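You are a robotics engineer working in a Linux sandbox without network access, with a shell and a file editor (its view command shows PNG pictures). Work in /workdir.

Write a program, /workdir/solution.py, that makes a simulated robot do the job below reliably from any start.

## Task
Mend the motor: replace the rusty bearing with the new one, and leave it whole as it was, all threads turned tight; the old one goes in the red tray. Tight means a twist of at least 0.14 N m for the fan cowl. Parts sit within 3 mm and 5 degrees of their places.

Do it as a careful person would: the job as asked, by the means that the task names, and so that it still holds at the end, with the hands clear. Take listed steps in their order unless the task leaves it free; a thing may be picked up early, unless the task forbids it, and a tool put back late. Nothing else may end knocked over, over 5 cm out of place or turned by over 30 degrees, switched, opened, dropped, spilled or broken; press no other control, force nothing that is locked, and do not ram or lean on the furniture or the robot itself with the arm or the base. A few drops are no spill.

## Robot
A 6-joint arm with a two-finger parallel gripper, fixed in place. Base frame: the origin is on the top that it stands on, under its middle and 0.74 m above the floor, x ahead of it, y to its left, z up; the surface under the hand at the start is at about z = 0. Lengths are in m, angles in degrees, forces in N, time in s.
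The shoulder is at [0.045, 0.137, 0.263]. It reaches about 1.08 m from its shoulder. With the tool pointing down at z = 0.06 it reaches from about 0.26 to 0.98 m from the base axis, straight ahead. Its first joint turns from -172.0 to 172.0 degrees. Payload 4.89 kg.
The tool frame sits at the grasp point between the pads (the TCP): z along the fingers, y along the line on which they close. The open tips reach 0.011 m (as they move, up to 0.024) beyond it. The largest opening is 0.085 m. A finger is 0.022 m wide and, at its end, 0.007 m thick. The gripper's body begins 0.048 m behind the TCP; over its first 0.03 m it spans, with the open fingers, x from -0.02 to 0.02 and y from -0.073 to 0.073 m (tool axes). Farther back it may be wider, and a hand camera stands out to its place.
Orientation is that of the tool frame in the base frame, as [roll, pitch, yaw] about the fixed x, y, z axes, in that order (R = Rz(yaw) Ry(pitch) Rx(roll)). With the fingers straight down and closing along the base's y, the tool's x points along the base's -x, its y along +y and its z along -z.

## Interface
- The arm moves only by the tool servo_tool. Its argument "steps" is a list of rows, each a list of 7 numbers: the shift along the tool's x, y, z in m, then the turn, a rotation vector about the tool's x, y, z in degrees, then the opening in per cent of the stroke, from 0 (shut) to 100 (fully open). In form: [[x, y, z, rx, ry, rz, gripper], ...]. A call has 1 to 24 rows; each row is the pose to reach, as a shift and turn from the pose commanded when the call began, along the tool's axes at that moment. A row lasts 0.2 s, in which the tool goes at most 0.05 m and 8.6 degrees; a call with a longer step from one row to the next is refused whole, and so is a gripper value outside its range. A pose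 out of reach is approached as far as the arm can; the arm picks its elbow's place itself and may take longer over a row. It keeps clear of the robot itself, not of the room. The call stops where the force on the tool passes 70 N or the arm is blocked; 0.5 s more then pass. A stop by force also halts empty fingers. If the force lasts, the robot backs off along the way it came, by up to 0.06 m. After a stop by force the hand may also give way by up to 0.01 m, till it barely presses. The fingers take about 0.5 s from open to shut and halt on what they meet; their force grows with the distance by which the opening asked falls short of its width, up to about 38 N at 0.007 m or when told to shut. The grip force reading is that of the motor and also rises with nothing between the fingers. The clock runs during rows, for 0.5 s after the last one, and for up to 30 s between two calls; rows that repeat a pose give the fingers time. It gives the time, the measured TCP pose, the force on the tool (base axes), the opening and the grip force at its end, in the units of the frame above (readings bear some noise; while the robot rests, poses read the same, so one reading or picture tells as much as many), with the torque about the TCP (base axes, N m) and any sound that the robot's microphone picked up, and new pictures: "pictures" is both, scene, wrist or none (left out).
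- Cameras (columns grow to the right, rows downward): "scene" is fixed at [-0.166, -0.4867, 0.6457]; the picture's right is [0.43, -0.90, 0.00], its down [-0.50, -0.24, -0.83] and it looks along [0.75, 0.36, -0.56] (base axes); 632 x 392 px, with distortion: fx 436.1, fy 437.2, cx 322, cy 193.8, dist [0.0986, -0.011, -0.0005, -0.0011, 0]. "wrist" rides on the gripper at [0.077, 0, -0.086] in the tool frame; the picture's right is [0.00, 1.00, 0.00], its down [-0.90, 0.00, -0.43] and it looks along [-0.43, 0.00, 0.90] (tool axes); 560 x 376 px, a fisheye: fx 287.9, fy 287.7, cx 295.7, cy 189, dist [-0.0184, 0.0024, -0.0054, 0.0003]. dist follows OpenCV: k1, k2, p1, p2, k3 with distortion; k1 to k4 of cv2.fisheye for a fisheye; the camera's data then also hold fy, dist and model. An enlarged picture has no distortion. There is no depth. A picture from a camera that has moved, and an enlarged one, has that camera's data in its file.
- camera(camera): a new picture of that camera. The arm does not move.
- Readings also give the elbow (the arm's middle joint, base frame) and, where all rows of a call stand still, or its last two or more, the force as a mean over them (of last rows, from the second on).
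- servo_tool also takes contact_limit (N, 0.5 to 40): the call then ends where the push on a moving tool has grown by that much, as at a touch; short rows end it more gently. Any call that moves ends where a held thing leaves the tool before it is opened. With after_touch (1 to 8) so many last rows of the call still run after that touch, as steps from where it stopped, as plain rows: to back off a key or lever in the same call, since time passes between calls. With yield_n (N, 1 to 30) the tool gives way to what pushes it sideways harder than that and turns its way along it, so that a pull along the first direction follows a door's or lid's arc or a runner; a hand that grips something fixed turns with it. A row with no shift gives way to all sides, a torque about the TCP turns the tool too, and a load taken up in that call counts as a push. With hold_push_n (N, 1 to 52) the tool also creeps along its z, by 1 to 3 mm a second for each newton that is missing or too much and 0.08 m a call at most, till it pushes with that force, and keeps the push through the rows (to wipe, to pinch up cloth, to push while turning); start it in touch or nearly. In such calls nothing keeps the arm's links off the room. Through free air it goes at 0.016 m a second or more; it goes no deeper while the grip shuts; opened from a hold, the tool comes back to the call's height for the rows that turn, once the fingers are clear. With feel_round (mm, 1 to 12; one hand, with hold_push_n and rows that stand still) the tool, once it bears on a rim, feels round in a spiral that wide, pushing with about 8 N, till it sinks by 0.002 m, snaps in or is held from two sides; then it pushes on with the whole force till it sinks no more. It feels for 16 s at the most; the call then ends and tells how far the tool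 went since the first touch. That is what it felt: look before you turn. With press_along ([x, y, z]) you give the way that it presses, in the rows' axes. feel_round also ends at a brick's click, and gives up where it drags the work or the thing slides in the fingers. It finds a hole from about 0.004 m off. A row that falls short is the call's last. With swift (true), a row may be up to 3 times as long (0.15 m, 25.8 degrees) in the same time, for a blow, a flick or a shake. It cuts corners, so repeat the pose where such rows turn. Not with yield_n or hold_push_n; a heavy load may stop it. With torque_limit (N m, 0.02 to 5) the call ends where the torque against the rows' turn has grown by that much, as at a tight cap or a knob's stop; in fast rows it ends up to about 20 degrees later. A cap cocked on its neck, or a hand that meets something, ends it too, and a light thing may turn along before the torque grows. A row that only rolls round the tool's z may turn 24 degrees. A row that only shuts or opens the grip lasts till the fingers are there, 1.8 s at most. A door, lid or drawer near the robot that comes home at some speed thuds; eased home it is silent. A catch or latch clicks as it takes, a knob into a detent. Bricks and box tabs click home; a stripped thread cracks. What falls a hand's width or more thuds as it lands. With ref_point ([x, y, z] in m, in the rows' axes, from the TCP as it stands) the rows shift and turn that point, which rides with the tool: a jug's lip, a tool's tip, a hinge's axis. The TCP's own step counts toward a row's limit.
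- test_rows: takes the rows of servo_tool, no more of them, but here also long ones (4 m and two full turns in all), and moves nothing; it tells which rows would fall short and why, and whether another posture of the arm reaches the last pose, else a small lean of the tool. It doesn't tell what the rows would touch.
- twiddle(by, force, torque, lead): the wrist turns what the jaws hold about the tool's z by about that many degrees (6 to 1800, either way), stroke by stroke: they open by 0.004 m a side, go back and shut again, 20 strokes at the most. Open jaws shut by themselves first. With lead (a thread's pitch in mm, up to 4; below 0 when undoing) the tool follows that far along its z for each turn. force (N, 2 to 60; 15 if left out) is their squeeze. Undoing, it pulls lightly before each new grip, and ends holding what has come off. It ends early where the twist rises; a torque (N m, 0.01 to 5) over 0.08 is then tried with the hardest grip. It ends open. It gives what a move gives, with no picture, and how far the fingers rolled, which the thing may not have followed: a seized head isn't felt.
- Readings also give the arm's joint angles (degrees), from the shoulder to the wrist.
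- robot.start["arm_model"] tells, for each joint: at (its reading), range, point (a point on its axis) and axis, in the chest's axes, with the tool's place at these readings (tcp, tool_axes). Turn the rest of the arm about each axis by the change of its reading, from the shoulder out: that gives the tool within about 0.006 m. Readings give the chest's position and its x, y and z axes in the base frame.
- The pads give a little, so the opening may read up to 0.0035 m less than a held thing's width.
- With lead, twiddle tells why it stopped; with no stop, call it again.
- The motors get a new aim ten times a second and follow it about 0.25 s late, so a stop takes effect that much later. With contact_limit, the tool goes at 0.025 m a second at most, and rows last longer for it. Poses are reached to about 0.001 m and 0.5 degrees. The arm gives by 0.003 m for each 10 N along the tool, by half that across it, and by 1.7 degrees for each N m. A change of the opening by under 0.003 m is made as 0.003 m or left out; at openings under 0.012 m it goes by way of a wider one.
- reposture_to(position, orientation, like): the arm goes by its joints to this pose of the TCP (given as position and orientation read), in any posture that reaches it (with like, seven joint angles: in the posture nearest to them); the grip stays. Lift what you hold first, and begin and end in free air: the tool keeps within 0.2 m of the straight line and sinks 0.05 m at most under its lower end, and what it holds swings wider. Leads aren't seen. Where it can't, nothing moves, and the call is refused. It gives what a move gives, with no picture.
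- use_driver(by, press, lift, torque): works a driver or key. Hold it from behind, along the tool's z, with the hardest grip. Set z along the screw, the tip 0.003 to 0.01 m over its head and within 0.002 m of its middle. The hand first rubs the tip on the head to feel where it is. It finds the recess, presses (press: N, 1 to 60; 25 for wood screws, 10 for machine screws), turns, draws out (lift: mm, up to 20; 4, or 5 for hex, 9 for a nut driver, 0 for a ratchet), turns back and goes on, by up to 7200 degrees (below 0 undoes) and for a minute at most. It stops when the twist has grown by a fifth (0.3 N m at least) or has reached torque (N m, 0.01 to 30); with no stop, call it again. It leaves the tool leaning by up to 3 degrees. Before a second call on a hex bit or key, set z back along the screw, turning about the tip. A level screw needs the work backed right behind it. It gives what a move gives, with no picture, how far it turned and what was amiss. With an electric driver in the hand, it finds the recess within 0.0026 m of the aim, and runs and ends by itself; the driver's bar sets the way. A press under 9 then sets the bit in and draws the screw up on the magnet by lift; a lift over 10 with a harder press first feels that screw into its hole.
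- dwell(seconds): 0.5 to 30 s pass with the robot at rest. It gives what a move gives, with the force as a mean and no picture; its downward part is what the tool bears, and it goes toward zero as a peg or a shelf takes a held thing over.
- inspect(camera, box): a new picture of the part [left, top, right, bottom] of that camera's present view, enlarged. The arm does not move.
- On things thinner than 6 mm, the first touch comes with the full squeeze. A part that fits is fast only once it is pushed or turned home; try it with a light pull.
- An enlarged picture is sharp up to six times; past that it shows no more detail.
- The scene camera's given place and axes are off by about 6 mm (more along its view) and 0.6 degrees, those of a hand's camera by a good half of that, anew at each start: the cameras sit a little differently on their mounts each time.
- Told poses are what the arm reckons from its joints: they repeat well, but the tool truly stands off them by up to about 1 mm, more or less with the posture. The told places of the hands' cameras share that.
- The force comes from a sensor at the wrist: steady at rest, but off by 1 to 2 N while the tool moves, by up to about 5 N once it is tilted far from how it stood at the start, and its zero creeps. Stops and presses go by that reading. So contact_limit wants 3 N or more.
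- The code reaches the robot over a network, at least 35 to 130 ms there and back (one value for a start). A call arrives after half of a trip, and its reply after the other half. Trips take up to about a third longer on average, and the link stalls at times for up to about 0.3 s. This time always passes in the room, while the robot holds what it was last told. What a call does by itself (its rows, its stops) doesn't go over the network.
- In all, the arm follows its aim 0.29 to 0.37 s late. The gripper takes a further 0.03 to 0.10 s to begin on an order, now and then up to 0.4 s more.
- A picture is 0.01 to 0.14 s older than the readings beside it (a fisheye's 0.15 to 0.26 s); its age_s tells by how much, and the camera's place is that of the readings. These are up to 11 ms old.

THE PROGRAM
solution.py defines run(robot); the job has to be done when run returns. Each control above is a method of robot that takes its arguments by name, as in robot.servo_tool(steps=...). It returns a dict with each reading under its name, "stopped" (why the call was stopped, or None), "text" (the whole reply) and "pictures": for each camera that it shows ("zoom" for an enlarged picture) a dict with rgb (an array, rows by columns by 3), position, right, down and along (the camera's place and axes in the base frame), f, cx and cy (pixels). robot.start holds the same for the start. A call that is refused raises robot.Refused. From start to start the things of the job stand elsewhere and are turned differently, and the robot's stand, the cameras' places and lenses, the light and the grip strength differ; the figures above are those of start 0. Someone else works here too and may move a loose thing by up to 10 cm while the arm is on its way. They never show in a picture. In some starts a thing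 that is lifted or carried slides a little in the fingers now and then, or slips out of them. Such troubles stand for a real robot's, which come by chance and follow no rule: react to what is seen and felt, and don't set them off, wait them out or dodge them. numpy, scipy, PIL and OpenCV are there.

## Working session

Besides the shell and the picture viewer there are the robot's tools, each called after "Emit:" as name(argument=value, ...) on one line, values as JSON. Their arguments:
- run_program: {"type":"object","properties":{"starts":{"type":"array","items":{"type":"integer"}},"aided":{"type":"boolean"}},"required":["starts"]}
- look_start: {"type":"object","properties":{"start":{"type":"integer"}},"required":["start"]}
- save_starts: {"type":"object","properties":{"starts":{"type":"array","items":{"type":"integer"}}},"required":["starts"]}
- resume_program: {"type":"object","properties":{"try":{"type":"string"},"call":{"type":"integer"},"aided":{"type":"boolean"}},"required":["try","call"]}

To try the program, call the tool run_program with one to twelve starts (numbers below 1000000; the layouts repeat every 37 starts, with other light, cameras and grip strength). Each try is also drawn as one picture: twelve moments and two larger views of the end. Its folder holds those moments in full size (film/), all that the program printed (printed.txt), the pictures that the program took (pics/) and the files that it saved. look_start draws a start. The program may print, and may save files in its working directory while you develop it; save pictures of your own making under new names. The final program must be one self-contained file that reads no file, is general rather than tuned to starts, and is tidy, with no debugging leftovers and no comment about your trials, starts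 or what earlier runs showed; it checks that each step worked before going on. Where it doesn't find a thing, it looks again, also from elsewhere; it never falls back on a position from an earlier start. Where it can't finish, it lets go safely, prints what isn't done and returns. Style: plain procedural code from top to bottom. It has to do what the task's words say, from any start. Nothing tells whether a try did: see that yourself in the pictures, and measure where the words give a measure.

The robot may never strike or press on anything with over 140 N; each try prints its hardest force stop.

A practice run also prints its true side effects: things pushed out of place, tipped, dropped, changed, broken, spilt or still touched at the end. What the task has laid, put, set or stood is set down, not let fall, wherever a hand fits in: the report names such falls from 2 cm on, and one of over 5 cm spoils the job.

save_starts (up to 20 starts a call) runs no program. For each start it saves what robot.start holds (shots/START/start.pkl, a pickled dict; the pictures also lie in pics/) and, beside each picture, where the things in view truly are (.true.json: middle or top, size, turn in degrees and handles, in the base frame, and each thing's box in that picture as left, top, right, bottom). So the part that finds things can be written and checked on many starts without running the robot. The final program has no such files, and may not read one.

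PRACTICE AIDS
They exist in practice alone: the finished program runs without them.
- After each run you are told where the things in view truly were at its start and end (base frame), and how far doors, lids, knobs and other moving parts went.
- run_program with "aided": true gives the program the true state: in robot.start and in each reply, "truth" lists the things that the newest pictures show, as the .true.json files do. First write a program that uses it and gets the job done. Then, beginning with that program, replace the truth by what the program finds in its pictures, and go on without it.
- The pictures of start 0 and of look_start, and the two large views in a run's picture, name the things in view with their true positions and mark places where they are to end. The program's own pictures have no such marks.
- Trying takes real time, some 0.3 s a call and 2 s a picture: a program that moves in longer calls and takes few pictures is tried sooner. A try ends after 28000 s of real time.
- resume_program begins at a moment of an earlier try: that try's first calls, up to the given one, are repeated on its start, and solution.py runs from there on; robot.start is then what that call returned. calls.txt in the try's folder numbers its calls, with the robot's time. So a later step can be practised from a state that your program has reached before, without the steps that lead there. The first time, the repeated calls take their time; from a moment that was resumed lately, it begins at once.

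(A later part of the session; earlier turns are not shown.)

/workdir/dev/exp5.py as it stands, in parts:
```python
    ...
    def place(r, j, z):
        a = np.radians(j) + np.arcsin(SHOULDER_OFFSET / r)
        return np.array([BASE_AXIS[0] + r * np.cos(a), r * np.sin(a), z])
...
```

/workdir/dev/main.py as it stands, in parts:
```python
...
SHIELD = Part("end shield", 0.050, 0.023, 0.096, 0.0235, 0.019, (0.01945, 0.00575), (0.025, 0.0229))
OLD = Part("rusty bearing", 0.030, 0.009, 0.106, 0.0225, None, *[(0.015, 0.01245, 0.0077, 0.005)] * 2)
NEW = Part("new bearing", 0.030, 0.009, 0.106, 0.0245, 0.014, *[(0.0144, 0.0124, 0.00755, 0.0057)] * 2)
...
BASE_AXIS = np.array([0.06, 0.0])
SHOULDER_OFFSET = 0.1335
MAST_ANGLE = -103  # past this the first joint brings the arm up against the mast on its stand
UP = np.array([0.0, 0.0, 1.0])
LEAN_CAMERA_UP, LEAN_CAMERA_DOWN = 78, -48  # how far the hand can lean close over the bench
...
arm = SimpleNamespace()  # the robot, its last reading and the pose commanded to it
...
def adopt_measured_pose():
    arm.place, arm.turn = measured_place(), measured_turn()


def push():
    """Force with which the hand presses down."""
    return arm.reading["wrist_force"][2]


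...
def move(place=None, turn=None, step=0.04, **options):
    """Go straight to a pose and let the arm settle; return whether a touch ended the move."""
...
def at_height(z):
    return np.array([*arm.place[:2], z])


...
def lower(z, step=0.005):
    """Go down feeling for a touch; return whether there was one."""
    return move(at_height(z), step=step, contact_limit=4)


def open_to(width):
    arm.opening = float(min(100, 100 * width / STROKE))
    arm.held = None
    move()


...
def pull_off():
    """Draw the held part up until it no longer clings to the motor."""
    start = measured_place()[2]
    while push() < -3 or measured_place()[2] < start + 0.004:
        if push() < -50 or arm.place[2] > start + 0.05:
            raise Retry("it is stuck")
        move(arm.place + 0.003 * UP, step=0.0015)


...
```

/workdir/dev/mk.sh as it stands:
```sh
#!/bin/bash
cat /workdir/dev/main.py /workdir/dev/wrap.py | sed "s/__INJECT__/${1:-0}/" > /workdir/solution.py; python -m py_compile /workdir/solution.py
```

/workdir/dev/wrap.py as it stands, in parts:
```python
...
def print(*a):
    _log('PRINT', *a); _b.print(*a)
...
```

```bash
cd /workdir; cat > dev/t17.py <<'P'
import glob,re,collections
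res=collections.defaultdict(list)
for f in sorted(glob.glob('runs/*/log.txt')):
    L=open(f).read().split('\n'); cur=[];w0=None
    for l in L+['1 x']:
        if not re.match(r'\d+ ',l): continue
        m=re.match(r'\d+ \S*pull_off t=\S+ p=\[(.*?)\] o=.*?F=\[(.*?)\].* w=(\S+)',l)
        if m: cur.append((float(m[1].split(',')[2]),-float(m[2].split(',')[2]),float(m[3])))
        elif cur:
            w=cur[0][2]; name={30:'old',46:'fan',50:'shield'}.get(round(w*1000), round(w*1000))
            F=max(c[1] for c in cur)
            if cur[0][0]>0.1: res[name].append((round(F,1),f.split('/')[1],'SLIP' if abs(cur[-1][2]-w)>0.004 else ''))
            cur=[]
for k,v in res.items():
    v.sort(reverse=True); print(k,len(v),v[:16]); print('   slips',[x for x in v if x[2]])
P
python dev/t17.py; grep -o "grasp_force: [0-9.]*" -r runs/036_start121/calls.txt | sort | uniq -c | tail -3; head -c 600 runs/036_start121/calls.txt
```

```text
fan 73 [(26.3, '034_start8', ''), (25.8, '019_start8', ''), (25.1, '036_start117', ''), (25.0, '017_start77', ''), (23.7, '016_start37', ''), (23.2, '034_start19', ''), (23.0, '016_start48', ''), (23.0, '015_start11', ''), (22.9, '015_start19', ''), (22.8, '036_start129', ''), (22.7, '016_start40', ''), (22.5, '016_start47', ''), (21.9, '019_start9', ''), (20.3, '017_start83', ''), (19.9, '015_start15', ''), (19.8, '036_start14', '')]
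   slips []
shield 73 [(23.8, '017_start86', ''), (23.7, '016_start37', ''), (23.4, '015_start10', ''), (23.3, '017_start79', ''), (23.1, '034_start15', ''), (23.1, '015_start4', ''), (22.9, '016_start44', ''), (22.8, '014_start9', ''), (22.3, '016_start41', ''), (22.1, '019_start9', ''), (18.1, '019_start10', ''), (18.1, '017_start77', ''), (17.9, '017_start87', ''), (17.7, '016_start45', ''), (17.7, '016_start40', ''), (17.7, '016_start39', '')]
   slips []
old 68 [(26.3, '036_start126', ''), (25.9, '017_start87', ''), (25.8, '034_start4', ''), (25.7, '036_start121', 'SLIP'), (25.5, '036_start121', 'SLIP'), (25.5, '015_start4', ''), (25.4, '036_start121', 'SLIP'), (25.4, '036_start121', ''), (24.8, '019_start6', ''), (24.0, '036_start113', ''), (23.9, '015_start10', ''), (23.8, '017_start75', ''), (23.4, '036_start117', ''), (23.4, '016_start37', ''), (23.2, '034_start38', ''), (23.2, '016_start38', '')]
   slips [(25.7, '036_start121', 'SLIP'), (25.5, '036_start121', 'SLIP'), (25.4, '036_start121', 'SLIP'), (20.6, '019_start9', 'SLIP')]
45 1 [(19.0, '017_start79', '')]
   slips []
31 1 [(5.6, '036_start121', '')]
   slips []
1 0.1 s camera
2 2.0 s servo_tool
3 7.3 s servo_tool
4 12.2 s servo_tool
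5 12.3 s inspect
6 13.8 s servo_tool
7 19.3 s servo_tool
8 19.4 s inspect
9 23.6 s servo_tool
10 23.7 s inspect
11 28.1 s servo_tool
12 28.2 s inspect
13 30.2 s servo_tool
14 30.3 s camera
15 34.4 s servo_tool
16 34.5 s camera
17 38.8 s servo_tool
18 38.9 s camera
19 44.0 s servo_tool
20 47.0 s servo_tool
21 47.0 s camera
22 47.3 s inspect
23 49.5 s servo_tool
24 56.1 s servo_tool
25 56.1 s inspect
26 57.5 s servo_tool
27 60.0 s servo_tool
28 62.2 s servo_tool
29 63.5 s servo_tool
30 63.6 s inspect
31 65.0 s servo_tool
32
```

```bash
cd /workdir; cat > dev/exp6.py <<'P'


def run(robot):
    vars(arm).update(robot=robot, reading=robot.start, opening=65.0, held=None, snapped=False, camera_error=np.zeros(3))
    adopt_measured_pose()
    np.set_printoptions(suppress=True, precision=4)
    def show(tag):
        r = arm.reading
        t = [x['centre'][2] for x in (r.get('truth') or []) if x['name'] == 'rusty bearing']
        print(tag, r['position'], r['wrist_force'], r['moment'], r['grip_width'], r['grasp_force'], t)
    move([0.6, -0.1655, 0.15]); show('over')
    open_to(0.036); show('open')
    lower(0.110, step=0.002); show('touch')
    move(at_height(max(arm.place[2] + 0.001, __Z__)))
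    open_to(0); show('shut')
    for i in range(12):
        move(arm.place + 0.003 * UP, arm.turn * Rotation.from_rotvec([0, 0, __TW__], degrees=True), step=0.0015, pictures='wrist'); show('pull')
        if push() > -2 and i > 2: break
P
mk(){ cat dev/main.py dev/exp6.py | sed -e "s/__Z__/$1/" -e "s/__TW__/$2/" > solution.py; }; mk 0.11 0
```

```text
(no output)
```

Emit:
resume_program(try="036_start121", call=104, aided=true)

```text
start 121: the program ran to its end; ended at 289 s after 11 calls; force stops 0; side effects: rm old is still touched; picture: runs/037_start121/film.png
truly, at the start (base frame, m): new bearing middle [0.773, -0.119, 0.009], turned 12.0 degrees; motor fan middle [0.6, -0.165, 0.129], turned 0.0 degrees; fan cowl middle [0.6, -0.165, 0.116], turned 0.0 degrees; red tray top [0.36, -0.19, 0.004], turned 0.0 degrees; leaflet middle [0.535, 0.067, 0.133], turned 2.0 degrees; red tray middle [0.36, -0.19, 0.015], turned 0.0 degrees; white spares tray middle [0.773, -0.119, 0.007], turned 12.0 degrees
truly, at the end (base frame, m): new bearing middle [0.773, -0.119, 0.009], turned 12.0 degrees; rear end shield middle [0.55, -0.394, 0.012], turned 0.0 degrees; motor fan middle [0.462, -0.342, 0.007], turned -2.0 degrees; fan cowl middle [0.749, -0.337, 0.028], turned -1.0 degrees; rusty bearing middle [0.6, -0.165, 0.136], turned 0.0 degrees; red tray top [0.36, -0.19, 0.004], turned 0.0 degrees; white spares tray middle [0.773, -0.119, 0.007], turned 12.0 degrees; leaflet middle [0.535, 0.067, 0.133], turned 2.0 degrees; red tray middle [0.36, -0.19, 0.015], turned 0.0 degrees
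over [0.5997, -0.1656, 0.1503] [0.2, 0.8, 0.3] [-0.1, 0.02, 0.01] 0.0552 0.1 []
open [0.5997, -0.1656, 0.1503] [0.5, 0.9, 0.0] [-0.11, 0.05, -0.01] 0.0365 0.1 []
touch [0.6002, -0.1656, 0.125] [0.5, 0.5, 1.5] [-0.07, 0.12, 0.0] 0.0365 0.4 []
shut [0.6001, -0.1656, 0.1259] [-0.1, 0.6, 0.4] [-0.09, 0.01, 0.0] 0.0296 50.9 []
pull [0.6001, -0.1656, 0.1259] [1.4, 0.0, -8.7] [-0.09, 0.05, 0.0] 0.0296 50.8 [0.111]
pull [0.6001, -0.1656, 0.1259] [1.7, -0.1, -18.0] [-0.12, 0.03, 0.0] 0.0296 50.8 [0.111]
pull [0.6001, -0.1654, 0.1274] [0.6, 0.3, -23.6] [-0.08, 0.04, 0.01] 0.0296 50.9 [0.112]
pull [0.5998, -0.1655, 0.1306] [1.2, -0.6, -24.5] [-0.01, 0.05, -0.01] 0.0296 50.1 [0.115]
pull [0.5998, -0.1655, 0.133] [1.0, -0.5, -24.8] [-0.04, 0.01, -0.01] 0.0296 51.2 [0.118]
pull [0.6004, -0.1656, 0.1514] [0.1, 0.3, -0.4] [-0.04, 0.01, -0.01] 0.0296 50.6 [0.136]
```

```bash
cd /workdir; cat > dev/t18.py <<'P'
import glob,re,collections,sys
res=collections.defaultdict(list)
names={30:'rusty bearing',46:'motor fan',50:'rear end shield'}
for f in sorted(glob.glob(sys.argv[1] if len(sys.argv)>1 else 'runs/*/log.txt')):
    L=open(f).read().split('\n'); cur=[]
    for i,l in enumerate(L):
        if not re.match(r'\d+ ',l): continue
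        m=re.match(r'\d+ \S*pull_off t=\S+ p=\[(.*?)\] o=.*?F=\[(.*?)\].* w=(\S+)',l)
        if m:
            F=[float(x) for x in m[2].split(',')]; cur.append((float(m[1].split(',')[2]),-F[2],float(m[3]),(F[0]**2+F[1]**2)**.5))
        elif cur:
            name=names.get(round(cur[0][2]*1000)); F=max(c[1] for c in cur)
            m=re.match(r'\d+ \S*rise t=\S+ p=\[(.*?)\]',l)
            if name and m and cur[0][0]>0.1:
                t=[x for x in L[i+1:i+4] if 'true '+name in x]
                if t:
                    z=float(re.search(r'\[(.*?)\]',t[0])[1].split(',')[2]); seat={'rusty bearing':0.1105,'motor fan':0.129,'rear end shield':0.1075}[name]
                    res[name].append((round(F),round(1000*((float(m[1].split(',')[2])-z)-(cur[0][0]-seat)),1),round(max(c[3] for c in cur)),f.split('/')[1]))
            cur=[]
for k,v in res.items():
    v.sort(reverse=True); print(k,len(v)); print('  ',' '.join(f'{a}N:{b}mm(lat{c})' for a,b,c,d in v[:30]))
P
python dev/t18.py
```

```text
motor fan 69
   26N:0.0mm(lat6) 26N:-0.5mm(lat6) 25N:0.5mm(lat5) 25N:0.1mm(lat4) 24N:-0.2mm(lat4) 23N:0.3mm(lat4) 23N:0.0mm(lat5) 23N:-0.1mm(lat4) 23N:-0.1mm(lat4) 23N:-0.3mm(lat3) 23N:-0.5mm(lat4) 22N:-0.1mm(lat3) 22N:-0.4mm(lat4) 20N:0.3mm(lat12) 20N:0.2mm(lat4) 20N:-0.5mm(lat6) 19N:0.6mm(lat10) 19N:-0.6mm(lat4) 18N:29.7mm(lat5) 18N:29.4mm(lat2) 18N:0.3mm(lat3) 18N:0.2mm(lat3) 18N:0.1mm(lat6) 18N:-0.1mm(lat5) 18N:-0.2mm(lat5) 18N:-0.3mm(lat2) 17N:0.3mm(lat2) 17N:0.2mm(lat3) 16N:0.4mm(lat1) 16N:0.3mm(lat4)
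rear end shield 67
   24N:-0.9mm(lat4) 24N:-1.0mm(lat4) 23N:37.3mm(lat3) 23N:0.1mm(lat3) 23N:-0.1mm(lat3) 23N:-0.2mm(lat4) 23N:-0.2mm(lat2) 22N:-0.2mm(lat3) 22N:-0.5mm(lat3) 18N:0.2mm(lat3) 18N:0.1mm(lat1) 18N:-0.0mm(lat3) 18N:-0.2mm(lat3) 18N:-0.2mm(lat3) 18N:-0.3mm(lat3) 18N:-0.3mm(lat2) 18N:-0.4mm(lat3) 18N:-0.4mm(lat3) 18N:-0.4mm(lat2) 17N:0.5mm(lat3) 17N:0.5mm(lat2) 17N:0.2mm(lat3) 17N:0.1mm(lat3) 17N:-0.0mm(lat2) 17N:-0.3mm(lat2) 17N:-0.4mm(lat3) 17N:-0.4mm(lat3) 16N:29.8mm(lat3) 16N:-0.4mm(lat2) 16N:-0.6mm(lat3)
rusty bearing 58
   26N:4.9mm(lat3) 26N:0.2mm(lat9) 26N:-0.3mm(lat1) 25N:0.1mm(lat7) 25N:-0.8mm(lat4) 24N:0.2mm(lat1) 24N:-0.3mm(lat4) 24N:-0.5mm(lat4) 23N:0.3mm(lat5) 23N:0.2mm(lat6) 23N:0.2mm(lat5) 23N:0.0mm(lat5) 23N:0.0mm(lat1) 23N:-0.3mm(lat1) 23N:-0.4mm(lat4) 23N:-0.5mm(lat5) 23N:-0.5mm(lat2) 23N:-0.6mm(lat1) 22N:0.7mm(lat8) 22N:-0.1mm(lat2) 22N:-0.4mm(lat6) 22N:-0.4mm(lat4) 21N:-0.4mm(lat5) 20N:0.7mm(lat3) 20N:0.6mm(lat1) 20N:0.0mm(lat8) 19N:0.2mm(lat1) 19N:0.1mm(lat3) 19N:-0.2mm(lat3) 19N:-0.2mm(lat2)
```

```bash
cd /workdir; sed -i 's/    open_to(0.036); show(.open.)/    open_to(0.055)/; s/    lower(0.110, step=0.002); show(.touch.)/    lower(__Z__, step=0.004); show("down")/; /move(at_height(max/d' dev/exp6.py; mk(){ cat dev/main.py dev/exp6.py | sed -e "s/__Z__/$1/" -e "s/__TW__/$2/" > solution.py; }; mk 0.1275 0; tail -9 solution.py
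```

```text
        t = [x['centre'][2] for x in (r.get('truth') or []) if x['name'] == 'rusty bearing']
        print(tag, r['position'], r['wrist_force'], r['moment'], r['grip_width'], r['grasp_force'], t)
    move([0.6, -0.1655, 0.15]); show('over')
    open_to(0.055)
    lower(0.1275, step=0.004); show("down")
    open_to(0); show('shut')
    for i in range(12):
        move(arm.place + 0.003 * UP, arm.turn * Rotation.from_rotvec([0, 0, 0], degrees=True), step=0.0015, pictures='wrist'); show('pull')
        if push() > -2 and i > 2: break
```

Emit:
resume_program(try="036_start121", call=104, aided=true)

```text
start 121: the program ran to its end; ended at 286 s after 10 calls; force stops 0; side effects: rm old is still touched; picture: runs/038_start121/film.png
truly, at the start (base frame, m): new bearing middle [0.773, -0.119, 0.009], turned 12.0 degrees; motor fan middle [0.6, -0.165, 0.129], turned 0.0 degrees; fan cowl middle [0.6, -0.165, 0.116], turned 0.0 degrees; red tray top [0.36, -0.19, 0.004], turned 0.0 degrees; leaflet middle [0.535, 0.067, 0.133], turned 2.0 degrees; red tray middle [0.36, -0.19, 0.015], turned 0.0 degrees; white spares tray middle [0.773, -0.119, 0.007], turned 12.0 degrees
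truly, at the end (base frame, m): new bearing middle [0.773, -0.119, 0.009], turned 12.0 degrees; rear end shield middle [0.55, -0.394, 0.012], turned 0.0 degrees; motor fan middle [0.462, -0.342, 0.007], turned -2.0 degrees; fan cowl middle [0.749, -0.337, 0.028], turned -1.0 degrees; rusty bearing middle [0.6, -0.165, 0.133], turned 0.0 degrees; red tray top [0.36, -0.19, 0.004], turned 0.0 degrees; white spares tray middle [0.773, -0.119, 0.007], turned 12.0 degrees; leaflet middle [0.535, 0.067, 0.133], turned 2.0 degrees; red tray middle [0.36, -0.19, 0.015], turned 0.0 degrees
over [0.5997, -0.1656, 0.1503] [0.2, 0.8, 0.3] [-0.1, 0.02, 0.01] 0.0552 0.1 [0.111]
down [0.5999, -0.1655, 0.1279] [0.2, 0.4, 0.2] [-0.05, 0.03, -0.01] 0.0552 0.1 [0.111]
shut [0.6001, -0.1654, 0.1283] [-0.1, 0.7, 0.7] [-0.09, 0.0, 0.0] 0.0296 50.4 [0.111]
pull [0.6001, -0.1654, 0.1283] [0.6, 0.3, -5.6] [-0.08, 0.01, 0.01] 0.0296 51.2 [0.111]
pull [0.6001, -0.1654, 0.1283] [0.7, -0.3, -15.3] [-0.06, -0.07, -0.01] 0.0296 50.5 [0.111]
pull [0.6, -0.1654, 0.1283] [2.3, -1.1, -22.6] [-0.07, -0.08, 0.0] 0.0296 50.8 [0.111]
pull [0.6, -0.1653, 0.1305] [3.0, -1.4, -25.1] [-0.11, -0.07, 0.01] 0.0296 50.9 [0.113]
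pull [0.5997, -0.1654, 0.1333] [4.3, -1.9, -25.7] [-0.13, -0.06, -0.01] 0.0296 50.1 [0.116]
pull [0.6002, -0.1656, 0.1518] [0.6, 0.0, -0.8] [-0.01, 0.06, 0.0] 0.0296 51.2 [0.134]
```

```bash
cd /workdir; mk(){ cat dev/main.py dev/exp6.py | sed -e "s/__Z__/$1/" -e "s/__TW__/$2/" > solution.py; }; mk 0.1296 0
```

```text
(no output)
```

Emit:
resume_program(try="036_start121", call=104, aided=true)

```text
start 121: the program ran to its end; ended at 287 s after 11 calls; force stops 0; side effects: rm old is still touched; picture: runs/039_start121/film.png
truly, at the start (base frame, m): new bearing middle [0.773, -0.119, 0.009], turned 12.0 degrees; motor fan middle [0.6, -0.165, 0.129], turned 0.0 degrees; fan cowl middle [0.6, -0.165, 0.116], turned 0.0 degrees; red tray top [0.36, -0.19, 0.004], turned 0.0 degrees; leaflet middle [0.535, 0.067, 0.133], turned 2.0 degrees; red tray middle [0.36, -0.19, 0.015], turned 0.0 degrees; white spares tray middle [0.773, -0.119, 0.007], turned 12.0 degrees
truly, at the end (base frame, m): new bearing middle [0.773, -0.119, 0.009], turned 12.0 degrees; rear end shield middle [0.55, -0.394, 0.012], turned 0.0 degrees; motor fan middle [0.462, -0.342, 0.007], turned -2.0 degrees; fan cowl middle [0.749, -0.337, 0.028], turned -1.0 degrees; rusty bearing middle [0.6, -0.165, 0.131], turned 0.0 degrees; red tray top [0.36, -0.19, 0.004], turned 0.0 degrees; white spares tray middle [0.773, -0.119, 0.007], turned 12.0 degrees; leaflet middle [0.535, 0.067, 0.133], turned 2.0 degrees; red tray middle [0.36, -0.19, 0.015], turned 0.0 degrees
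over [0.5997, -0.1656, 0.1503] [0.2, 0.8, 0.3] [-0.1, 0.02, 0.01] 0.0552 0.1 [0.111]
down [0.5999, -0.1655, 0.1297] [0.1, 0.3, 0.3] [-0.04, 0.02, -0.01] 0.0552 0.1 [0.111]
shut [0.6001, -0.1654, 0.1301] [0.1, 0.8, 0.7] [-0.09, 0.0, 0.0] 0.0296 50.4 [0.111]
pull [0.6001, -0.1654, 0.1301] [0.9, 0.0, -8.5] [-0.08, -0.02, -0.01] 0.0296 51.2 [0.111]
pull [0.6001, -0.1654, 0.1301] [1.2, -0.7, -18.2] [-0.06, -0.09, -0.02] 0.0296 50.5 [0.111]
pull [0.5998, -0.1653, 0.1313] [0.1, -0.2, -23.3] [-0.04, -0.07, -0.01] 0.0296 50.8 [0.112]
pull [0.5998, -0.1652, 0.1344] [0.8, 0.0, -24.0] [-0.09, -0.01, 0.0] 0.0296 50.5 [0.115]
pull [0.5999, -0.1653, 0.1371] [0.7, -0.3, -24.2] [-0.06, -0.01, -0.01] 0.0296 51.0 [0.117]
pull [0.5998, -0.1652, 0.1399] [0.8, -0.2, -23.9] [-0.06, 0.01, -0.02] 0.0296 50.9 [0.12]
pull [0.5999, -0.1654, 0.1508] [0.5, 1.2, -0.7] [-0.16, 0.06, -0.01] 0.0296 50.6 [0.131]
```

```bash
cd /workdir; mk(){ cat dev/main.py dev/exp6.py | sed -e "s/__Z__/$1/" -e "s/__TW__/$2/" > solution.py; }; mk 0.1296 4
```

```text
(no output)
```

Emit:
resume_program(try="036_start121", call=104, aided=true)

```text
start 121: the program ran to its end; ended at 287 s after 11 calls; force stops 0; side effects: rm old is still touched; picture: runs/040_start121/film.png
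truly, at the start (base frame, m): new bearing middle [0.773, -0.119, 0.009], turned 12.0 degrees; motor fan middle [0.6, -0.165, 0.129], turned 0.0 degrees; fan cowl middle [0.6, -0.165, 0.116], turned 0.0 degrees; red tray top [0.36, -0.19, 0.004], turned 0.0 degrees; leaflet middle [0.535, 0.067, 0.133], turned 2.0 degrees; red tray middle [0.36, -0.19, 0.015], turned 0.0 degrees; white spares tray middle [0.773, -0.119, 0.007], turned 12.0 degrees
truly, at the end (base frame, m): new bearing middle [0.773, -0.119, 0.009], turned 12.0 degrees; rear end shield middle [0.55, -0.394, 0.012], turned 0.0 degrees; motor fan middle [0.462, -0.342, 0.007], turned -2.0 degrees; fan cowl middle [0.749, -0.337, 0.028], turned -1.0 degrees; rusty bearing middle [0.6, -0.165, 0.131], turned -28.0 degrees; red tray top [0.36, -0.19, 0.004], turned 0.0 degrees; white spares tray middle [0.773, -0.119, 0.007], turned 12.0 degrees; leaflet middle [0.535, 0.067, 0.133], turned 2.0 degrees; red tray middle [0.36, -0.19, 0.015], turned 0.0 degrees
over [0.5997, -0.1656, 0.1503] [0.2, 0.8, 0.3] [-0.1, 0.02, 0.01] 0.0552 0.1 [0.111]
down [0.5999, -0.1655, 0.1297] [0.1, 0.3, 0.3] [-0.04, 0.02, -0.01] 0.0552 0.1 [0.111]
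shut [0.6001, -0.1654, 0.1301] [0.1, 0.8, 0.7] [-0.09, 0.0, 0.0] 0.0296 50.4 [0.111]
pull [0.6, -0.1653, 0.1301] [0.7, 0.3, -8.8] [-0.1, 0.02, 0.09] 0.0296 50.9 [0.111]
pull [0.5997, -0.1651, 0.1302] [0.7, 0.2, -15.0] [-0.1, -0.07, 0.1] 0.0296 50.7 [0.111]
pull [0.5998, -0.1653, 0.1308] [4.0, 1.2, -21.7] [-0.01, -0.15, 0.03] 0.0296 50.8 [0.111]
pull [0.5999, -0.1652, 0.1327] [6.2, 0.7, -25.3] [-0.07, -0.06, 0.02] 0.0296 50.7 [0.113]
pull [0.6, -0.1652, 0.1355] [3.8, -1.7, -25.6] [-0.09, -0.08, 0.0] 0.0296 50.8 [0.116]
pull [0.6001, -0.1654, 0.1384] [3.5, -1.6, -25.1] [-0.11, -0.09, -0.01] 0.0296 51.0 [0.119]
pull [0.6002, -0.1653, 0.1509] [0.4, 0.7, -0.5] [-0.1, 0.07, -0.02] 0.0296 50.3 [0.131]
```

```bash
cd /workdir; mk(){ cat dev/main.py dev/exp6.py | sed -e "s/__Z__/$1/" -e "s/__TW__/$2/" > solution.py; }; mk 0.1245 0
```

```text
(no output)
```

Emit:
resume_program(try="036_start121", call=104, aided=true)

```text
start 121: the program ran to its end; ended at 289 s after 12 calls; force stops 0; side effects: rm old is still touched; picture: runs/041_start121/film.png
truly, at the start (base frame, m): new bearing middle [0.773, -0.119, 0.009], turned 12.0 degrees; motor fan middle [0.6, -0.165, 0.129], turned 0.0 degrees; fan cowl middle [0.6, -0.165, 0.116], turned 0.0 degrees; red tray top [0.36, -0.19, 0.004], turned 0.0 degrees; leaflet middle [0.535, 0.067, 0.133], turned 2.0 degrees; red tray middle [0.36, -0.19, 0.015], turned 0.0 degrees; white spares tray middle [0.773, -0.119, 0.007], turned 12.0 degrees
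truly, at the end (base frame, m): new bearing middle [0.773, -0.119, 0.009], turned 12.0 degrees; rear end shield middle [0.55, -0.394, 0.012], turned 0.0 degrees; motor fan middle [0.462, -0.342, 0.007], turned -2.0 degrees; fan cowl middle [0.749, -0.337, 0.028], turned -1.0 degrees; rusty bearing middle [0.6, -0.165, 0.132], turned 0.0 degrees; red tray top [0.36, -0.19, 0.004], turned 0.0 degrees; white spares tray middle [0.773, -0.119, 0.007], turned 12.0 degrees; leaflet middle [0.535, 0.067, 0.133], turned 2.0 degrees; red tray middle [0.36, -0.19, 0.015], turned 0.0 degrees
over [0.5997, -0.1656, 0.1503] [0.2, 0.8, 0.3] [-0.1, 0.02, 0.01] 0.0552 0.1 [0.111]
down [0.6, -0.1656, 0.1244] [0.2, 1.0, 0.3] [-0.14, 0.04, 0.0] 0.0552 0.1 [0.111]
shut [0.6002, -0.1657, 0.1262] [-0.4, 1.2, 3.6] [-0.08, 0.09, 0.01] 0.0296 50.9 [0.111]
pull [0.6002, -0.1657, 0.1262] [0.5, 0.7, -2.6] [-0.12, 0.04, -0.01] 0.0296 51.0 [0.111]
pull [0.6002, -0.1657, 0.1262] [1.3, 0.2, -11.6] [-0.12, 0.06, -0.01] 0.0296 51.3 [0.111]
pull [0.6002, -0.1657, 0.1262] [2.9, -0.7, -20.1] [-0.13, 0.04, -0.01] 0.0296 50.4 [0.111]
pull [0.5999, -0.1657, 0.1275] [4.0, -1.6, -24.8] [-0.09, 0.05, 0.0] 0.0296 50.4 [0.112]
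pull [0.5998, -0.1656, 0.1301] [5.0, -2.2, -25.5] [-0.06, 0.0, -0.01] 0.0296 50.9 [0.114]
pull [0.5998, -0.1657, 0.1329] [5.3, -2.5, -26.2] [-0.11, -0.07, -0.02] 0.0296 50.8 [0.117]
pull [0.5996, -0.1656, 0.1359] [5.7, -1.9, -26.3] [-0.17, 0.01, -0.02] 0.0296 50.9 [0.12]
pull [0.6, -0.1656, 0.1483] [0.1, 0.7, -0.4] [-0.09, 0.0, -0.02] 0.0296 51.5 [0.132]
```

```bash
cd /workdir; cat > dev/exp7.py <<'P'


def run(robot):
    vars(arm).update(robot=robot, reading=robot.start, opening=0.0, held=None, snapped=False, camera_error=np.zeros(3))
    adopt_measured_pose()
    def show(tag):
        r = arm.reading
        t = [(x['centre'][2], x['tilt']) for x in (r.get('truth') or []) if x['name'] == 'rusty bearing']
        print(tag, r['position'], r['wrist_force'], r['moment'], r['grip_width'], r['grasp_force'], t)
    for i in range(12):
        give = __K__ * np.array(arm.reading['wrist_force']) * [1, 1, 0]
        move(arm.place + 0.003 * UP + give, step=0.002, pictures='wrist'); show('pull')
        if push() > -2 and i > 2: break
P
mk(){ cat dev/main.py dev/exp7.py | sed -e "s/__K__/$1/" > solution.py; }; mk 0
```

```text
(no output)
```

Emit:
resume_program(try="036_start121", call=107, aided=true)

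```text
start 121: the program ran to its end; ended at 294 s after 12 calls; force stops 0; side effects: none; picture: runs/042_start121/film.png
truly, at the start (base frame, m): new bearing middle [0.773, -0.119, 0.009], turned 12.0 degrees; motor fan middle [0.6, -0.165, 0.129], turned 0.0 degrees; fan cowl middle [0.6, -0.165, 0.116], turned 0.0 degrees; red tray top [0.36, -0.19, 0.004], turned 0.0 degrees; leaflet middle [0.535, 0.067, 0.133], turned 2.0 degrees; red tray middle [0.36, -0.19, 0.015], turned 0.0 degrees; white spares tray middle [0.773, -0.119, 0.007], turned 12.0 degrees
truly, at the end (base frame, m): new bearing middle [0.773, -0.119, 0.009], turned 12.0 degrees; rear end shield middle [0.55, -0.394, 0.012], turned 0.0 degrees; motor fan middle [0.462, -0.342, 0.007], turned -2.0 degrees; fan cowl middle [0.749, -0.337, 0.028], turned -1.0 degrees; rusty bearing middle [0.6, -0.165, 0.111], turned -1.0 degrees; red tray top [0.36, -0.19, 0.004], turned 0.0 degrees; white spares tray middle [0.773, -0.119, 0.007], turned 12.0 degrees; leaflet middle [0.535, 0.067, 0.133], turned 2.0 degrees; red tray middle [0.36, -0.19, 0.015], turned 0.0 degrees
pull [0.6, -0.1655, 0.1294] [4.4, 1.8, -7.0] [-0.04, -0.05, 0.0] 0.0296 50.5 [(0.111, 0)]
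pull [0.5999, -0.1655, 0.1294] [6.9, 0.7, -14.5] [-0.05, -0.07, 0.0] 0.0296 50.5 [(0.111, 0)]
pull [0.5997, -0.1655, 0.1297] [7.9, -0.1, -20.9] [-0.1, -0.14, -0.01] 0.0296 51.0 [(0.111, 0)]
pull [0.5997, -0.1653, 0.1307] [8.6, -2.7, -24.9] [-0.19, -0.08, 0.03] 0.0296 51.4 [(0.111, 0)]
pull [0.5997, -0.1651, 0.134] [10.7, -0.6, -25.4] [-0.09, -0.14, 0.02] 0.0296 50.7 [(0.111, 1)]
pull [0.6001, -0.1652, 0.1431] [7.2, 0.6, -11.6] [-0.21, -0.2, 0.19] 0.0096 50.9 [(0.111, 3)]
pull [0.6001, -0.1652, 0.1431] [6.9, 0.1, -17.8] [-0.16, -0.4, 0.18] 0.0096 51.0 [(0.111, 3)]
pull [0.6001, -0.1653, 0.1431] [9.7, -1.1, -25.1] [-0.19, -0.38, 0.16] 0.0096 50.9 [(0.111, 3)]
pull [0.6001, -0.1653, 0.1431] [11.8, -2.3, -32.4] [-0.16, -0.39, 0.11] 0.0096 50.9 [(0.111, 3)]
pull [0.6001, -0.1653, 0.1431] [14.7, -3.5, -40.5] [-0.25, -0.36, 0.13] 0.0096 50.9 [(0.111, 3)]
pull [0.6001, -0.1653, 0.1431] [16.9, -4.5, -47.4] [-0.26, -0.26, 0.04] 0.0096 50.6 [(0.111, 3)]
pull [0.6001, -0.1653, 0.1432] [19.1, -5.6, -54.8] [-0.2, -0.43, 0.05] 0.0096 51.0 [(0.111, 3)]
```

```bash
cd /workdir; mk(){ cat dev/main.py dev/exp7.py | sed -e "s/__K__/$1/" > solution.py; }; mk 0.00015
```

```text
(no output)
```

Emit:
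resume_program(try="036_start121", call=107, aided=true)

```text
start 121: the program ran to its end; ended at 286 s after 7 calls; force stops 0; side effects: rm old is still touched; picture: runs/043_start121/film.png
truly, at the start (base frame, m): new bearing middle [0.773, -0.119, 0.009], turned 12.0 degrees; motor fan middle [0.6, -0.165, 0.129], turned 0.0 degrees; fan cowl middle [0.6, -0.165, 0.116], turned 0.0 degrees; red tray top [0.36, -0.19, 0.004], turned 0.0 degrees; leaflet middle [0.535, 0.067, 0.133], turned 2.0 degrees; red tray middle [0.36, -0.19, 0.015], turned 0.0 degrees; white spares tray middle [0.773, -0.119, 0.007], turned 12.0 degrees
truly, at the end (base frame, m): new bearing middle [0.773, -0.119, 0.009], turned 12.0 degrees; rear end shield middle [0.55, -0.394, 0.012], turned 0.0 degrees; motor fan middle [0.462, -0.342, 0.007], turned -2.0 degrees; fan cowl middle [0.749, -0.337, 0.028], turned -1.0 degrees; rusty bearing middle [0.6, -0.165, 0.131], turned 0.0 degrees; red tray top [0.36, -0.19, 0.004], turned 0.0 degrees; white spares tray middle [0.773, -0.119, 0.007], turned 12.0 degrees; leaflet middle [0.535, 0.067, 0.133], turned 2.0 degrees; red tray middle [0.36, -0.19, 0.015], turned 0.0 degrees
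pull [0.6, -0.1655, 0.1294] [1.0, -0.2, -8.6] [-0.03, -0.01, 0.0] 0.0296 50.5 [(0.111, 0)]
pull [0.6, -0.1655, 0.1294] [1.6, -0.5, -18.2] [-0.06, 0.02, 0.0] 0.0296 50.5 [(0.111, 0)]
pull [0.5999, -0.1654, 0.131] [0.4, 0.2, -23.8] [-0.1, -0.02, -0.01] 0.0296 50.5 [(0.112, 0)]
pull [0.6, -0.1653, 0.1336] [1.0, 0.1, -24.4] [-0.11, 0.0, -0.01] 0.0296 51.3 [(0.115, 0)]
pull [0.5996, -0.1656, 0.1366] [0.9, 0.0, -24.3] [-0.09, 0.02, 0.0] 0.0296 50.8 [(0.117, 0)]
pull [0.6004, -0.1654, 0.1414] [-0.9, 0.2, -19.2] [-0.05, -0.02, -0.02] 0.0296 51.1 [(0.123, 0)]
pull [0.6005, -0.1654, 0.1503] [0.2, 0.5, -0.6] [-0.07, 0.02, -0.01] 0.0296 50.7 [(0.131, 0)]
```

```bash
cd /workdir; python - <<'P'
s=open('dev/main.py').read()
def rep(a,b,n=1):
    global s
    assert s.count(a)==n,(a,s.count(a))
    s=s.replace(a,b)
rep('''    """Draw the held part up until it no longer clings to the motor."""''','''    """Draw the held part up until it is free, giving way sideways so that it does not jam."""''')
rep('''        move(arm.place + 0.003 * UP, step=0.0015)
''','''        give = SIDEWAYS_GIVE * np.array(arm.reading["wrist_force"][:2])
        move(arm.place + [*give, 0.003], step=0.002)
''')
rep('''SHOULDER_OFFSET = 0.1335
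''','''SHOULDER_OFFSET = 0.1335
SIDEWAYS_GIVE = 0.00015  # of the arm, in m for each N
''')
rep('0.030, 0.009, 0.106, 0.0225, None','0.030, 0.009, 0.106, 0.021, None')
open('dev/main.py','w').write(s)
P
dev/mk.sh 0
```

```text
(no output)
```

Emit:
run_program(starts=[121,111,112,114,119,120,122,123,124,128,162,154], aided=true)

```text
start 121: the program ran to its end; ended at 704 s after 311 calls; force stops 0; side effects: none; picture: runs/044_start121/film.png
truly, at the start (base frame, m): new bearing middle [0.773, -0.119, 0.009], turned 12.0 degrees; motor fan middle [0.6, -0.165, 0.129], turned 0.0 degrees; fan cowl middle [0.6, -0.165, 0.116], turned 0.0 degrees; red tray top [0.36, -0.19, 0.004], turned 0.0 degrees; leaflet middle [0.535, 0.067, 0.133], turned 2.0 degrees; red tray middle [0.36, -0.19, 0.015], turned 0.0 degrees; white spares tray middle [0.773, -0.119, 0.007], turned 12.0 degrees
truly, at the end (base frame, m): motor fan middle [0.6, -0.165, 0.129], turned 0.0 degrees; fan cowl middle [0.6, -0.165, 0.116], turned 2.0 degrees; rusty bearing middle [0.356, -0.188, 0.009], turned 0.0 degrees; red tray top [0.357, -0.19, 0.004], turned 0.0 degrees; leaflet middle [0.535, 0.067, 0.133], turned 2.0 degrees; white spares tray middle [0.772, -0.119, 0.007], turned 12.0 degrees; red tray middle [0.357, -0.19, 0.015], turned 0.0 degrees
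rusty bearing: it slipped out of the fingers
new bearing: it slipped out of the fingers
The motor is mended and the rusty bearing lies in the red tray.

start 111: the program ran to its end; ended at 644 s after 282 calls; force stops 0; side effects: none; picture: runs/044_start111/film.png
truly, at the start (base frame, m): new bearing middle [0.768, -0.273, 0.009], turned -32.0 degrees; motor fan middle [0.55, -0.165, 0.129], turned 0.0 degrees; fan cowl middle [0.55, -0.165, 0.116], turned 0.0 degrees; red tray top [0.31, -0.19, 0.004], turned 0.0 degrees
truly, at the end (base frame, m): motor fan middle [0.55, -0.165, 0.129], turned 0.0 degrees; fan cowl middle [0.55, -0.165, 0.116], turned 2.0 degrees; rusty bearing middle [0.31, -0.189, 0.009], turned -9.0 degrees; red tray top [0.31, -0.19, 0.004], turned 0.0 degrees; leaflet middle [0.619, 0.054, 0.133], turned -2.0 degrees; red tray middle [0.31, -0.19, 0.015], turned 0.0 degrees; white spares tray middle [0.768, -0.273, 0.007], turned -32.0 degrees
The motor is mended and the rusty bearing lies in the red tray.

start 112: the program ran to its end; ended at 635 s after 279 calls; force stops 0; side effects: none; picture: runs/044_start112/film.png
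truly, at the start (base frame, m): new bearing middle [0.737, -0.341, 0.009], turned -7.0 degrees; motor fan middle [0.55, -0.215, 0.129], turned 0.0 degrees; fan cowl middle [0.55, -0.215, 0.116], turned 0.0 degrees; red tray top [0.31, -0.24, 0.004], turned 0.0 degrees; leaflet middle [0.54, -0.027, 0.133], turned -5.0 degrees
truly, at the end (base frame, m): motor fan middle [0.55, -0.215, 0.129], turned 1.0 degrees; fan cowl middle [0.55, -0.215, 0.116], turned 2.0 degrees; rusty bearing middle [0.311, -0.239, 0.009], turned -15.0 degrees; red tray top [0.31, -0.24, 0.004], turned 0.0 degrees; leaflet middle [0.54, -0.027, 0.133], turned -5.0 degrees; white spares tray middle [0.737, -0.341, 0.007], turned -7.0 degrees; red tray middle [0.31, -0.24, 0.015], turned 0.0 degrees
The motor is mended and the rusty bearing lies in the red tray.

start 114: the program ran to its end; ended at 672 s after 280 calls; force stops 0; side effects: none; picture: runs/044_start114/film.png
truly, at the start (base frame, m): new bearing middle [0.564, -0.345, 0.009], turned -28.0 degrees; motor fan middle [0.45, -0.215, 0.129], turned 0.0 degrees; fan cowl middle [0.45, -0.215, 0.116], turned 0.0 degrees; red tray top [0.21, -0.24, 0.004], turned 0.0 degrees; leaflet middle [0.409, 0.007, 0.133], turned 4.0 degrees
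truly, at the end (base frame, m): motor fan middle [0.45, -0.215, 0.129], turned 0.0 degrees; fan cowl middle [0.45, -0.215, 0.116], turned 0.0 degrees; rusty bearing middle [0.203, -0.265, 0.009], turned 25.0 degrees; red tray top [0.206, -0.269, 0.004], turned -9.0 degrees; leaflet middle [0.408, -0.047, 0.133], turned 22.0 degrees; white spares tray middle [0.563, -0.345, 0.007], turned -28.0 degrees; red tray middle [0.206, -0.269, 0.015], turned -9.0 degrees
The motor is mended and the rusty bearing lies in the red tray.

start 119: the program ran to its end; ended at 667 s after 282 calls; force stops 0; side effects: none; picture: runs/044_start119/film.png
truly, at the start (base frame, m): new bearing middle [0.616, -0.207, 0.009], turned -9.0 degrees; motor fan middle [0.45, -0.215, 0.129], turned 0.0 degrees; fan cowl middle [0.45, -0.215, 0.116], turned 0.0 degrees; red tray top [0.21, -0.24, 0.004], turned 0.0 degrees; white spares tray middle [0.616, -0.207, 0.007], turned -9.0 degrees; red tray middle [0.21, -0.24, 0.015], turned 0.0 degrees; leaflet middle [0.465, 0.039, 0.133], turned -3.0 degrees
truly, at the end (base frame, m): motor fan middle [0.45, -0.215, 0.129], turned 0.0 degrees; fan cowl middle [0.45, -0.215, 0.116], turned 5.0 degrees; rusty bearing middle [0.21, -0.248, 0.009], turned 19.0 degrees; red tray top [0.21, -0.24, 0.004], turned 0.0 degrees; leaflet middle [0.465, 0.039, 0.133], turned -3.0 degrees; white spares tray middle [0.616, -0.207, 0.007], turned -9.0 degrees; red tray middle [0.21, -0.24, 0.015], turned 0.0 degrees
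The motor is mended and the rusty bearing lies in the red tray.

start 120: the program ran to its end; ended at 633 s after 276 calls; force stops 0; side effects: none; picture: runs/044_start120/film.png
truly, at the start (base frame, m): new bearing middle [0.77, -0.136, 0.009], turned -22.0 degrees; motor fan middle [0.6, -0.165, 0.129], turned 0.0 degrees; fan cowl middle [0.6, -0.165, 0.116], turned 0.0 degrees; red tray top [0.36, -0.19, 0.004], turned 0.0 degrees; leaflet middle [0.534, 0.099, 0.133], turned -4.0 degrees; white spares tray middle [0.77, -0.136, 0.007], turned -22.0 degrees; red tray middle [0.36, -0.19, 0.015], turned 0.0 degrees
truly, at the end (base frame, m): motor fan middle [0.6, -0.165, 0.129], turned 0.0 degrees; fan cowl middle [0.6, -0.165, 0.116], turned 3.0 degrees; rusty bearing middle [0.363, -0.189, 0.009], turned 0.0 degrees; red tray top [0.36, -0.19, 0.004], turned 0.0 degrees; leaflet middle [0.534, 0.099, 0.133], turned -4.0 degrees; white spares tray middle [0.77, -0.136, 0.007], turned -22.0 degrees; red tray middle [0.36, -0.19, 0.015], turned 0.0 degrees
The motor is mended and the rusty bearing lies in the red tray.

start 122: the program ran to its end; ended at 623 s after 275 calls; force stops 0; side effects: none; picture: runs/044_start122/film.png
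truly, at the start (base frame, m): new bearing middle [0.396, -0.328, 0.009], turned -166.0 degrees; motor fan middle [0.55, -0.285, 0.129], turned -180.0 degrees; fan cowl middle [0.55, -0.285, 0.116], turned -180.0 degrees; red tray top [0.79, -0.26, 0.004], turned -180.0 degrees
truly, at the end (base frame, m): motor fan middle [0.55, -0.285, 0.129], turned 180.0 degrees; fan cowl middle [0.55, -0.285, 0.116], turned 2.0 degrees; rusty bearing middle [0.79, -0.261, 0.009], turned 180.0 degrees; red tray top [0.79, -0.26, 0.004], turned 180.0 degrees; leaflet middle [0.577, -0.519, 0.133], turned 179.0 degrees; white spares tray middle [0.396, -0.328, 0.007], turned -166.0 degrees; red tray middle [0.79, -0.26, 0.015], turned 180.0 degrees
The motor is mended and the rusty bearing lies in the red tray.

start 123: the program ran to its end; ended at 628 s after 272 calls; force stops 0; side effects: none; picture: runs/044_start123/film.png
truly, at the start (base frame, m): new bearing middle [0.718, -0.225, 0.009], turned -12.0 degrees; motor fan middle [0.55, -0.115, 0.129], turned 0.0 degrees; fan cowl middle [0.55, -0.115, 0.116], turned 0.0 degrees; red tray top [0.31, -0.14, 0.004], turned 0.0 degrees; leaflet middle [0.598, 0.111, 0.133], turned 19.0 degrees
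truly, at the end (base frame, m): motor fan middle [0.55, -0.115, 0.129], turned -1.0 degrees; fan cowl middle [0.55, -0.115, 0.116], turned -2.0 degrees; rusty bearing middle [0.309, -0.139, 0.009], turned -3.0 degrees; red tray top [0.31, -0.14, 0.004], turned 0.0 degrees; leaflet middle [0.598, 0.111, 0.133], turned 19.0 degrees; white spares tray middle [0.718, -0.225, 0.007], turned -12.0 degrees; red tray middle [0.31, -0.14, 0.015], turned 0.0 degrees
The motor is mended and the rusty bearing lies in the red tray.

start 124: the program ran to its end; ended at 825 s after 360 calls; force stops 0; side effects: none; picture: runs/044_start124/film.png
truly, at the start (base frame, m): new bearing middle [0.692, -0.305, 0.009], turned 17.0 degrees; motor fan middle [0.5, -0.215, 0.129], turned 0.0 degrees; fan cowl middle [0.5, -0.215, 0.116], turned 0.0 degrees; red tray top [0.26, -0.24, 0.004], turned 0.0 degrees; white spares tray middle [0.692, -0.305, 0.007], turned 17.0 degrees; leaflet middle [0.553, 0.084, 0.133], turned -13.0 degrees
truly, at the end (base frame, m): motor fan middle [0.5, -0.215, 0.129], turned 0.0 degrees; fan cowl middle [0.5, -0.215, 0.116], turned 0.0 degrees; rusty bearing middle [0.256, -0.24, 0.009], turned -23.0 degrees; red tray top [0.26, -0.24, 0.004], turned 0.0 degrees; white spares tray middle [0.692, -0.305, 0.007], turned 17.0 degrees; leaflet middle [0.553, 0.084, 0.133], turned -13.0 degrees; red tray middle [0.26, -0.24, 0.015], turned 0.0 degrees
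end shield: it slipped out of the fingers
end shield: it had to be stood up first
The motor is mended and the rusty bearing lies in the red tray.

start 128: the program ran to its end; ended at 620 s after 279 calls; force stops 0; side effects: none; picture: runs/044_start128/film.png
truly, at the start (base frame, m): new bearing middle [0.728, -0.209, 0.009], turned 16.0 degrees; motor fan middle [0.55, -0.165, 0.129], turned 0.0 degrees; fan cowl middle [0.55, -0.165, 0.116], turned 0.0 degrees; red tray top [0.31, -0.19, 0.004], turned 0.0 degrees; leaflet middle [0.589, 0.04, 0.133], turned 17.0 degrees; red tray middle [0.31, -0.19, 0.015], turned 0.0 degrees
truly, at the end (base frame, m): motor fan middle [0.55, -0.165, 0.129], turned 0.0 degrees; fan cowl middle [0.55, -0.165, 0.116], turned 3.0 degrees; rusty bearing middle [0.307, -0.19, 0.009], turned -9.0 degrees; red tray top [0.31, -0.19, 0.004], turned 0.0 degrees; leaflet middle [0.589, 0.04, 0.133], turned 17.0 degrees; white spares tray middle [0.728, -0.209, 0.007], turned 16.0 degrees; red tray middle [0.31, -0.19, 0.015], turned 0.0 degrees
The motor is mended and the rusty bearing lies in the red tray.

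start 162: the program ran to its end; ended at 646 s after 280 calls; force stops 0; side effects: none; picture: runs/044_start162/film.png
truly, at the start (base frame, m): new bearing middle [0.33, -0.68, 0.009], turned -31.0 degrees; motor fan middle [0.272, -0.435, 0.129], turned -45.0 degrees; fan cowl middle [0.272, -0.435, 0.116], turned -45.0 degrees; red tray top [0.085, -0.283, 0.004], turned -45.0 degrees; leaflet middle [0.487, -0.347, 0.133], turned -52.0 degrees
truly, at the end (base frame, m): motor fan middle [0.272, -0.435, 0.129], turned -45.0 degrees; fan cowl middle [0.272, -0.435, 0.116], turned -43.0 degrees; rusty bearing middle [0.087, -0.292, 0.009], turned -56.0 degrees; red tray top [0.091, -0.291, 0.004], turned -45.0 degrees; leaflet middle [0.487, -0.347, 0.133], turned -52.0 degrees; red tray middle [0.091, -0.291, 0.015], turned -45.0 degrees; white spares tray middle [0.33, -0.68, 0.007], turned -31.0 degrees
The motor is mended and the rusty bearing lies in the red tray.

start 154: the program ran to its end; ended at 633 s after 276 calls; force stops 0; side effects: none; picture: runs/044_start154/film.png
truly, at the start (base frame, m): new bearing middle [0.407, -0.625, 0.009], turned -58.0 degrees; motor fan middle [0.343, -0.435, 0.129], turned -45.0 degrees; fan cowl middle [0.343, -0.435, 0.116], turned -45.0 degrees; red tray top [0.156, -0.283, 0.004], turned -45.0 degrees; leaflet middle [0.537, -0.25, 0.133], turned -46.0 degrees
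truly, at the end (base frame, m): motor fan middle [0.343, -0.435, 0.129], turned -45.0 degrees; fan cowl middle [0.343, -0.435, 0.116], turned -46.0 degrees; rusty bearing middle [0.151, -0.28, 0.009], turned -46.0 degrees; red tray top [0.156, -0.283, 0.004], turned -45.0 degrees; leaflet middle [0.537, -0.25, 0.133], turned -46.0 degrees; white spares tray middle [0.407, -0.625, 0.007], turned -58.0 degrees; red tray middle [0.156, -0.283, 0.015], turned -45.0 degrees
The motor is mended and the rusty bearing lies in the red tray.
```

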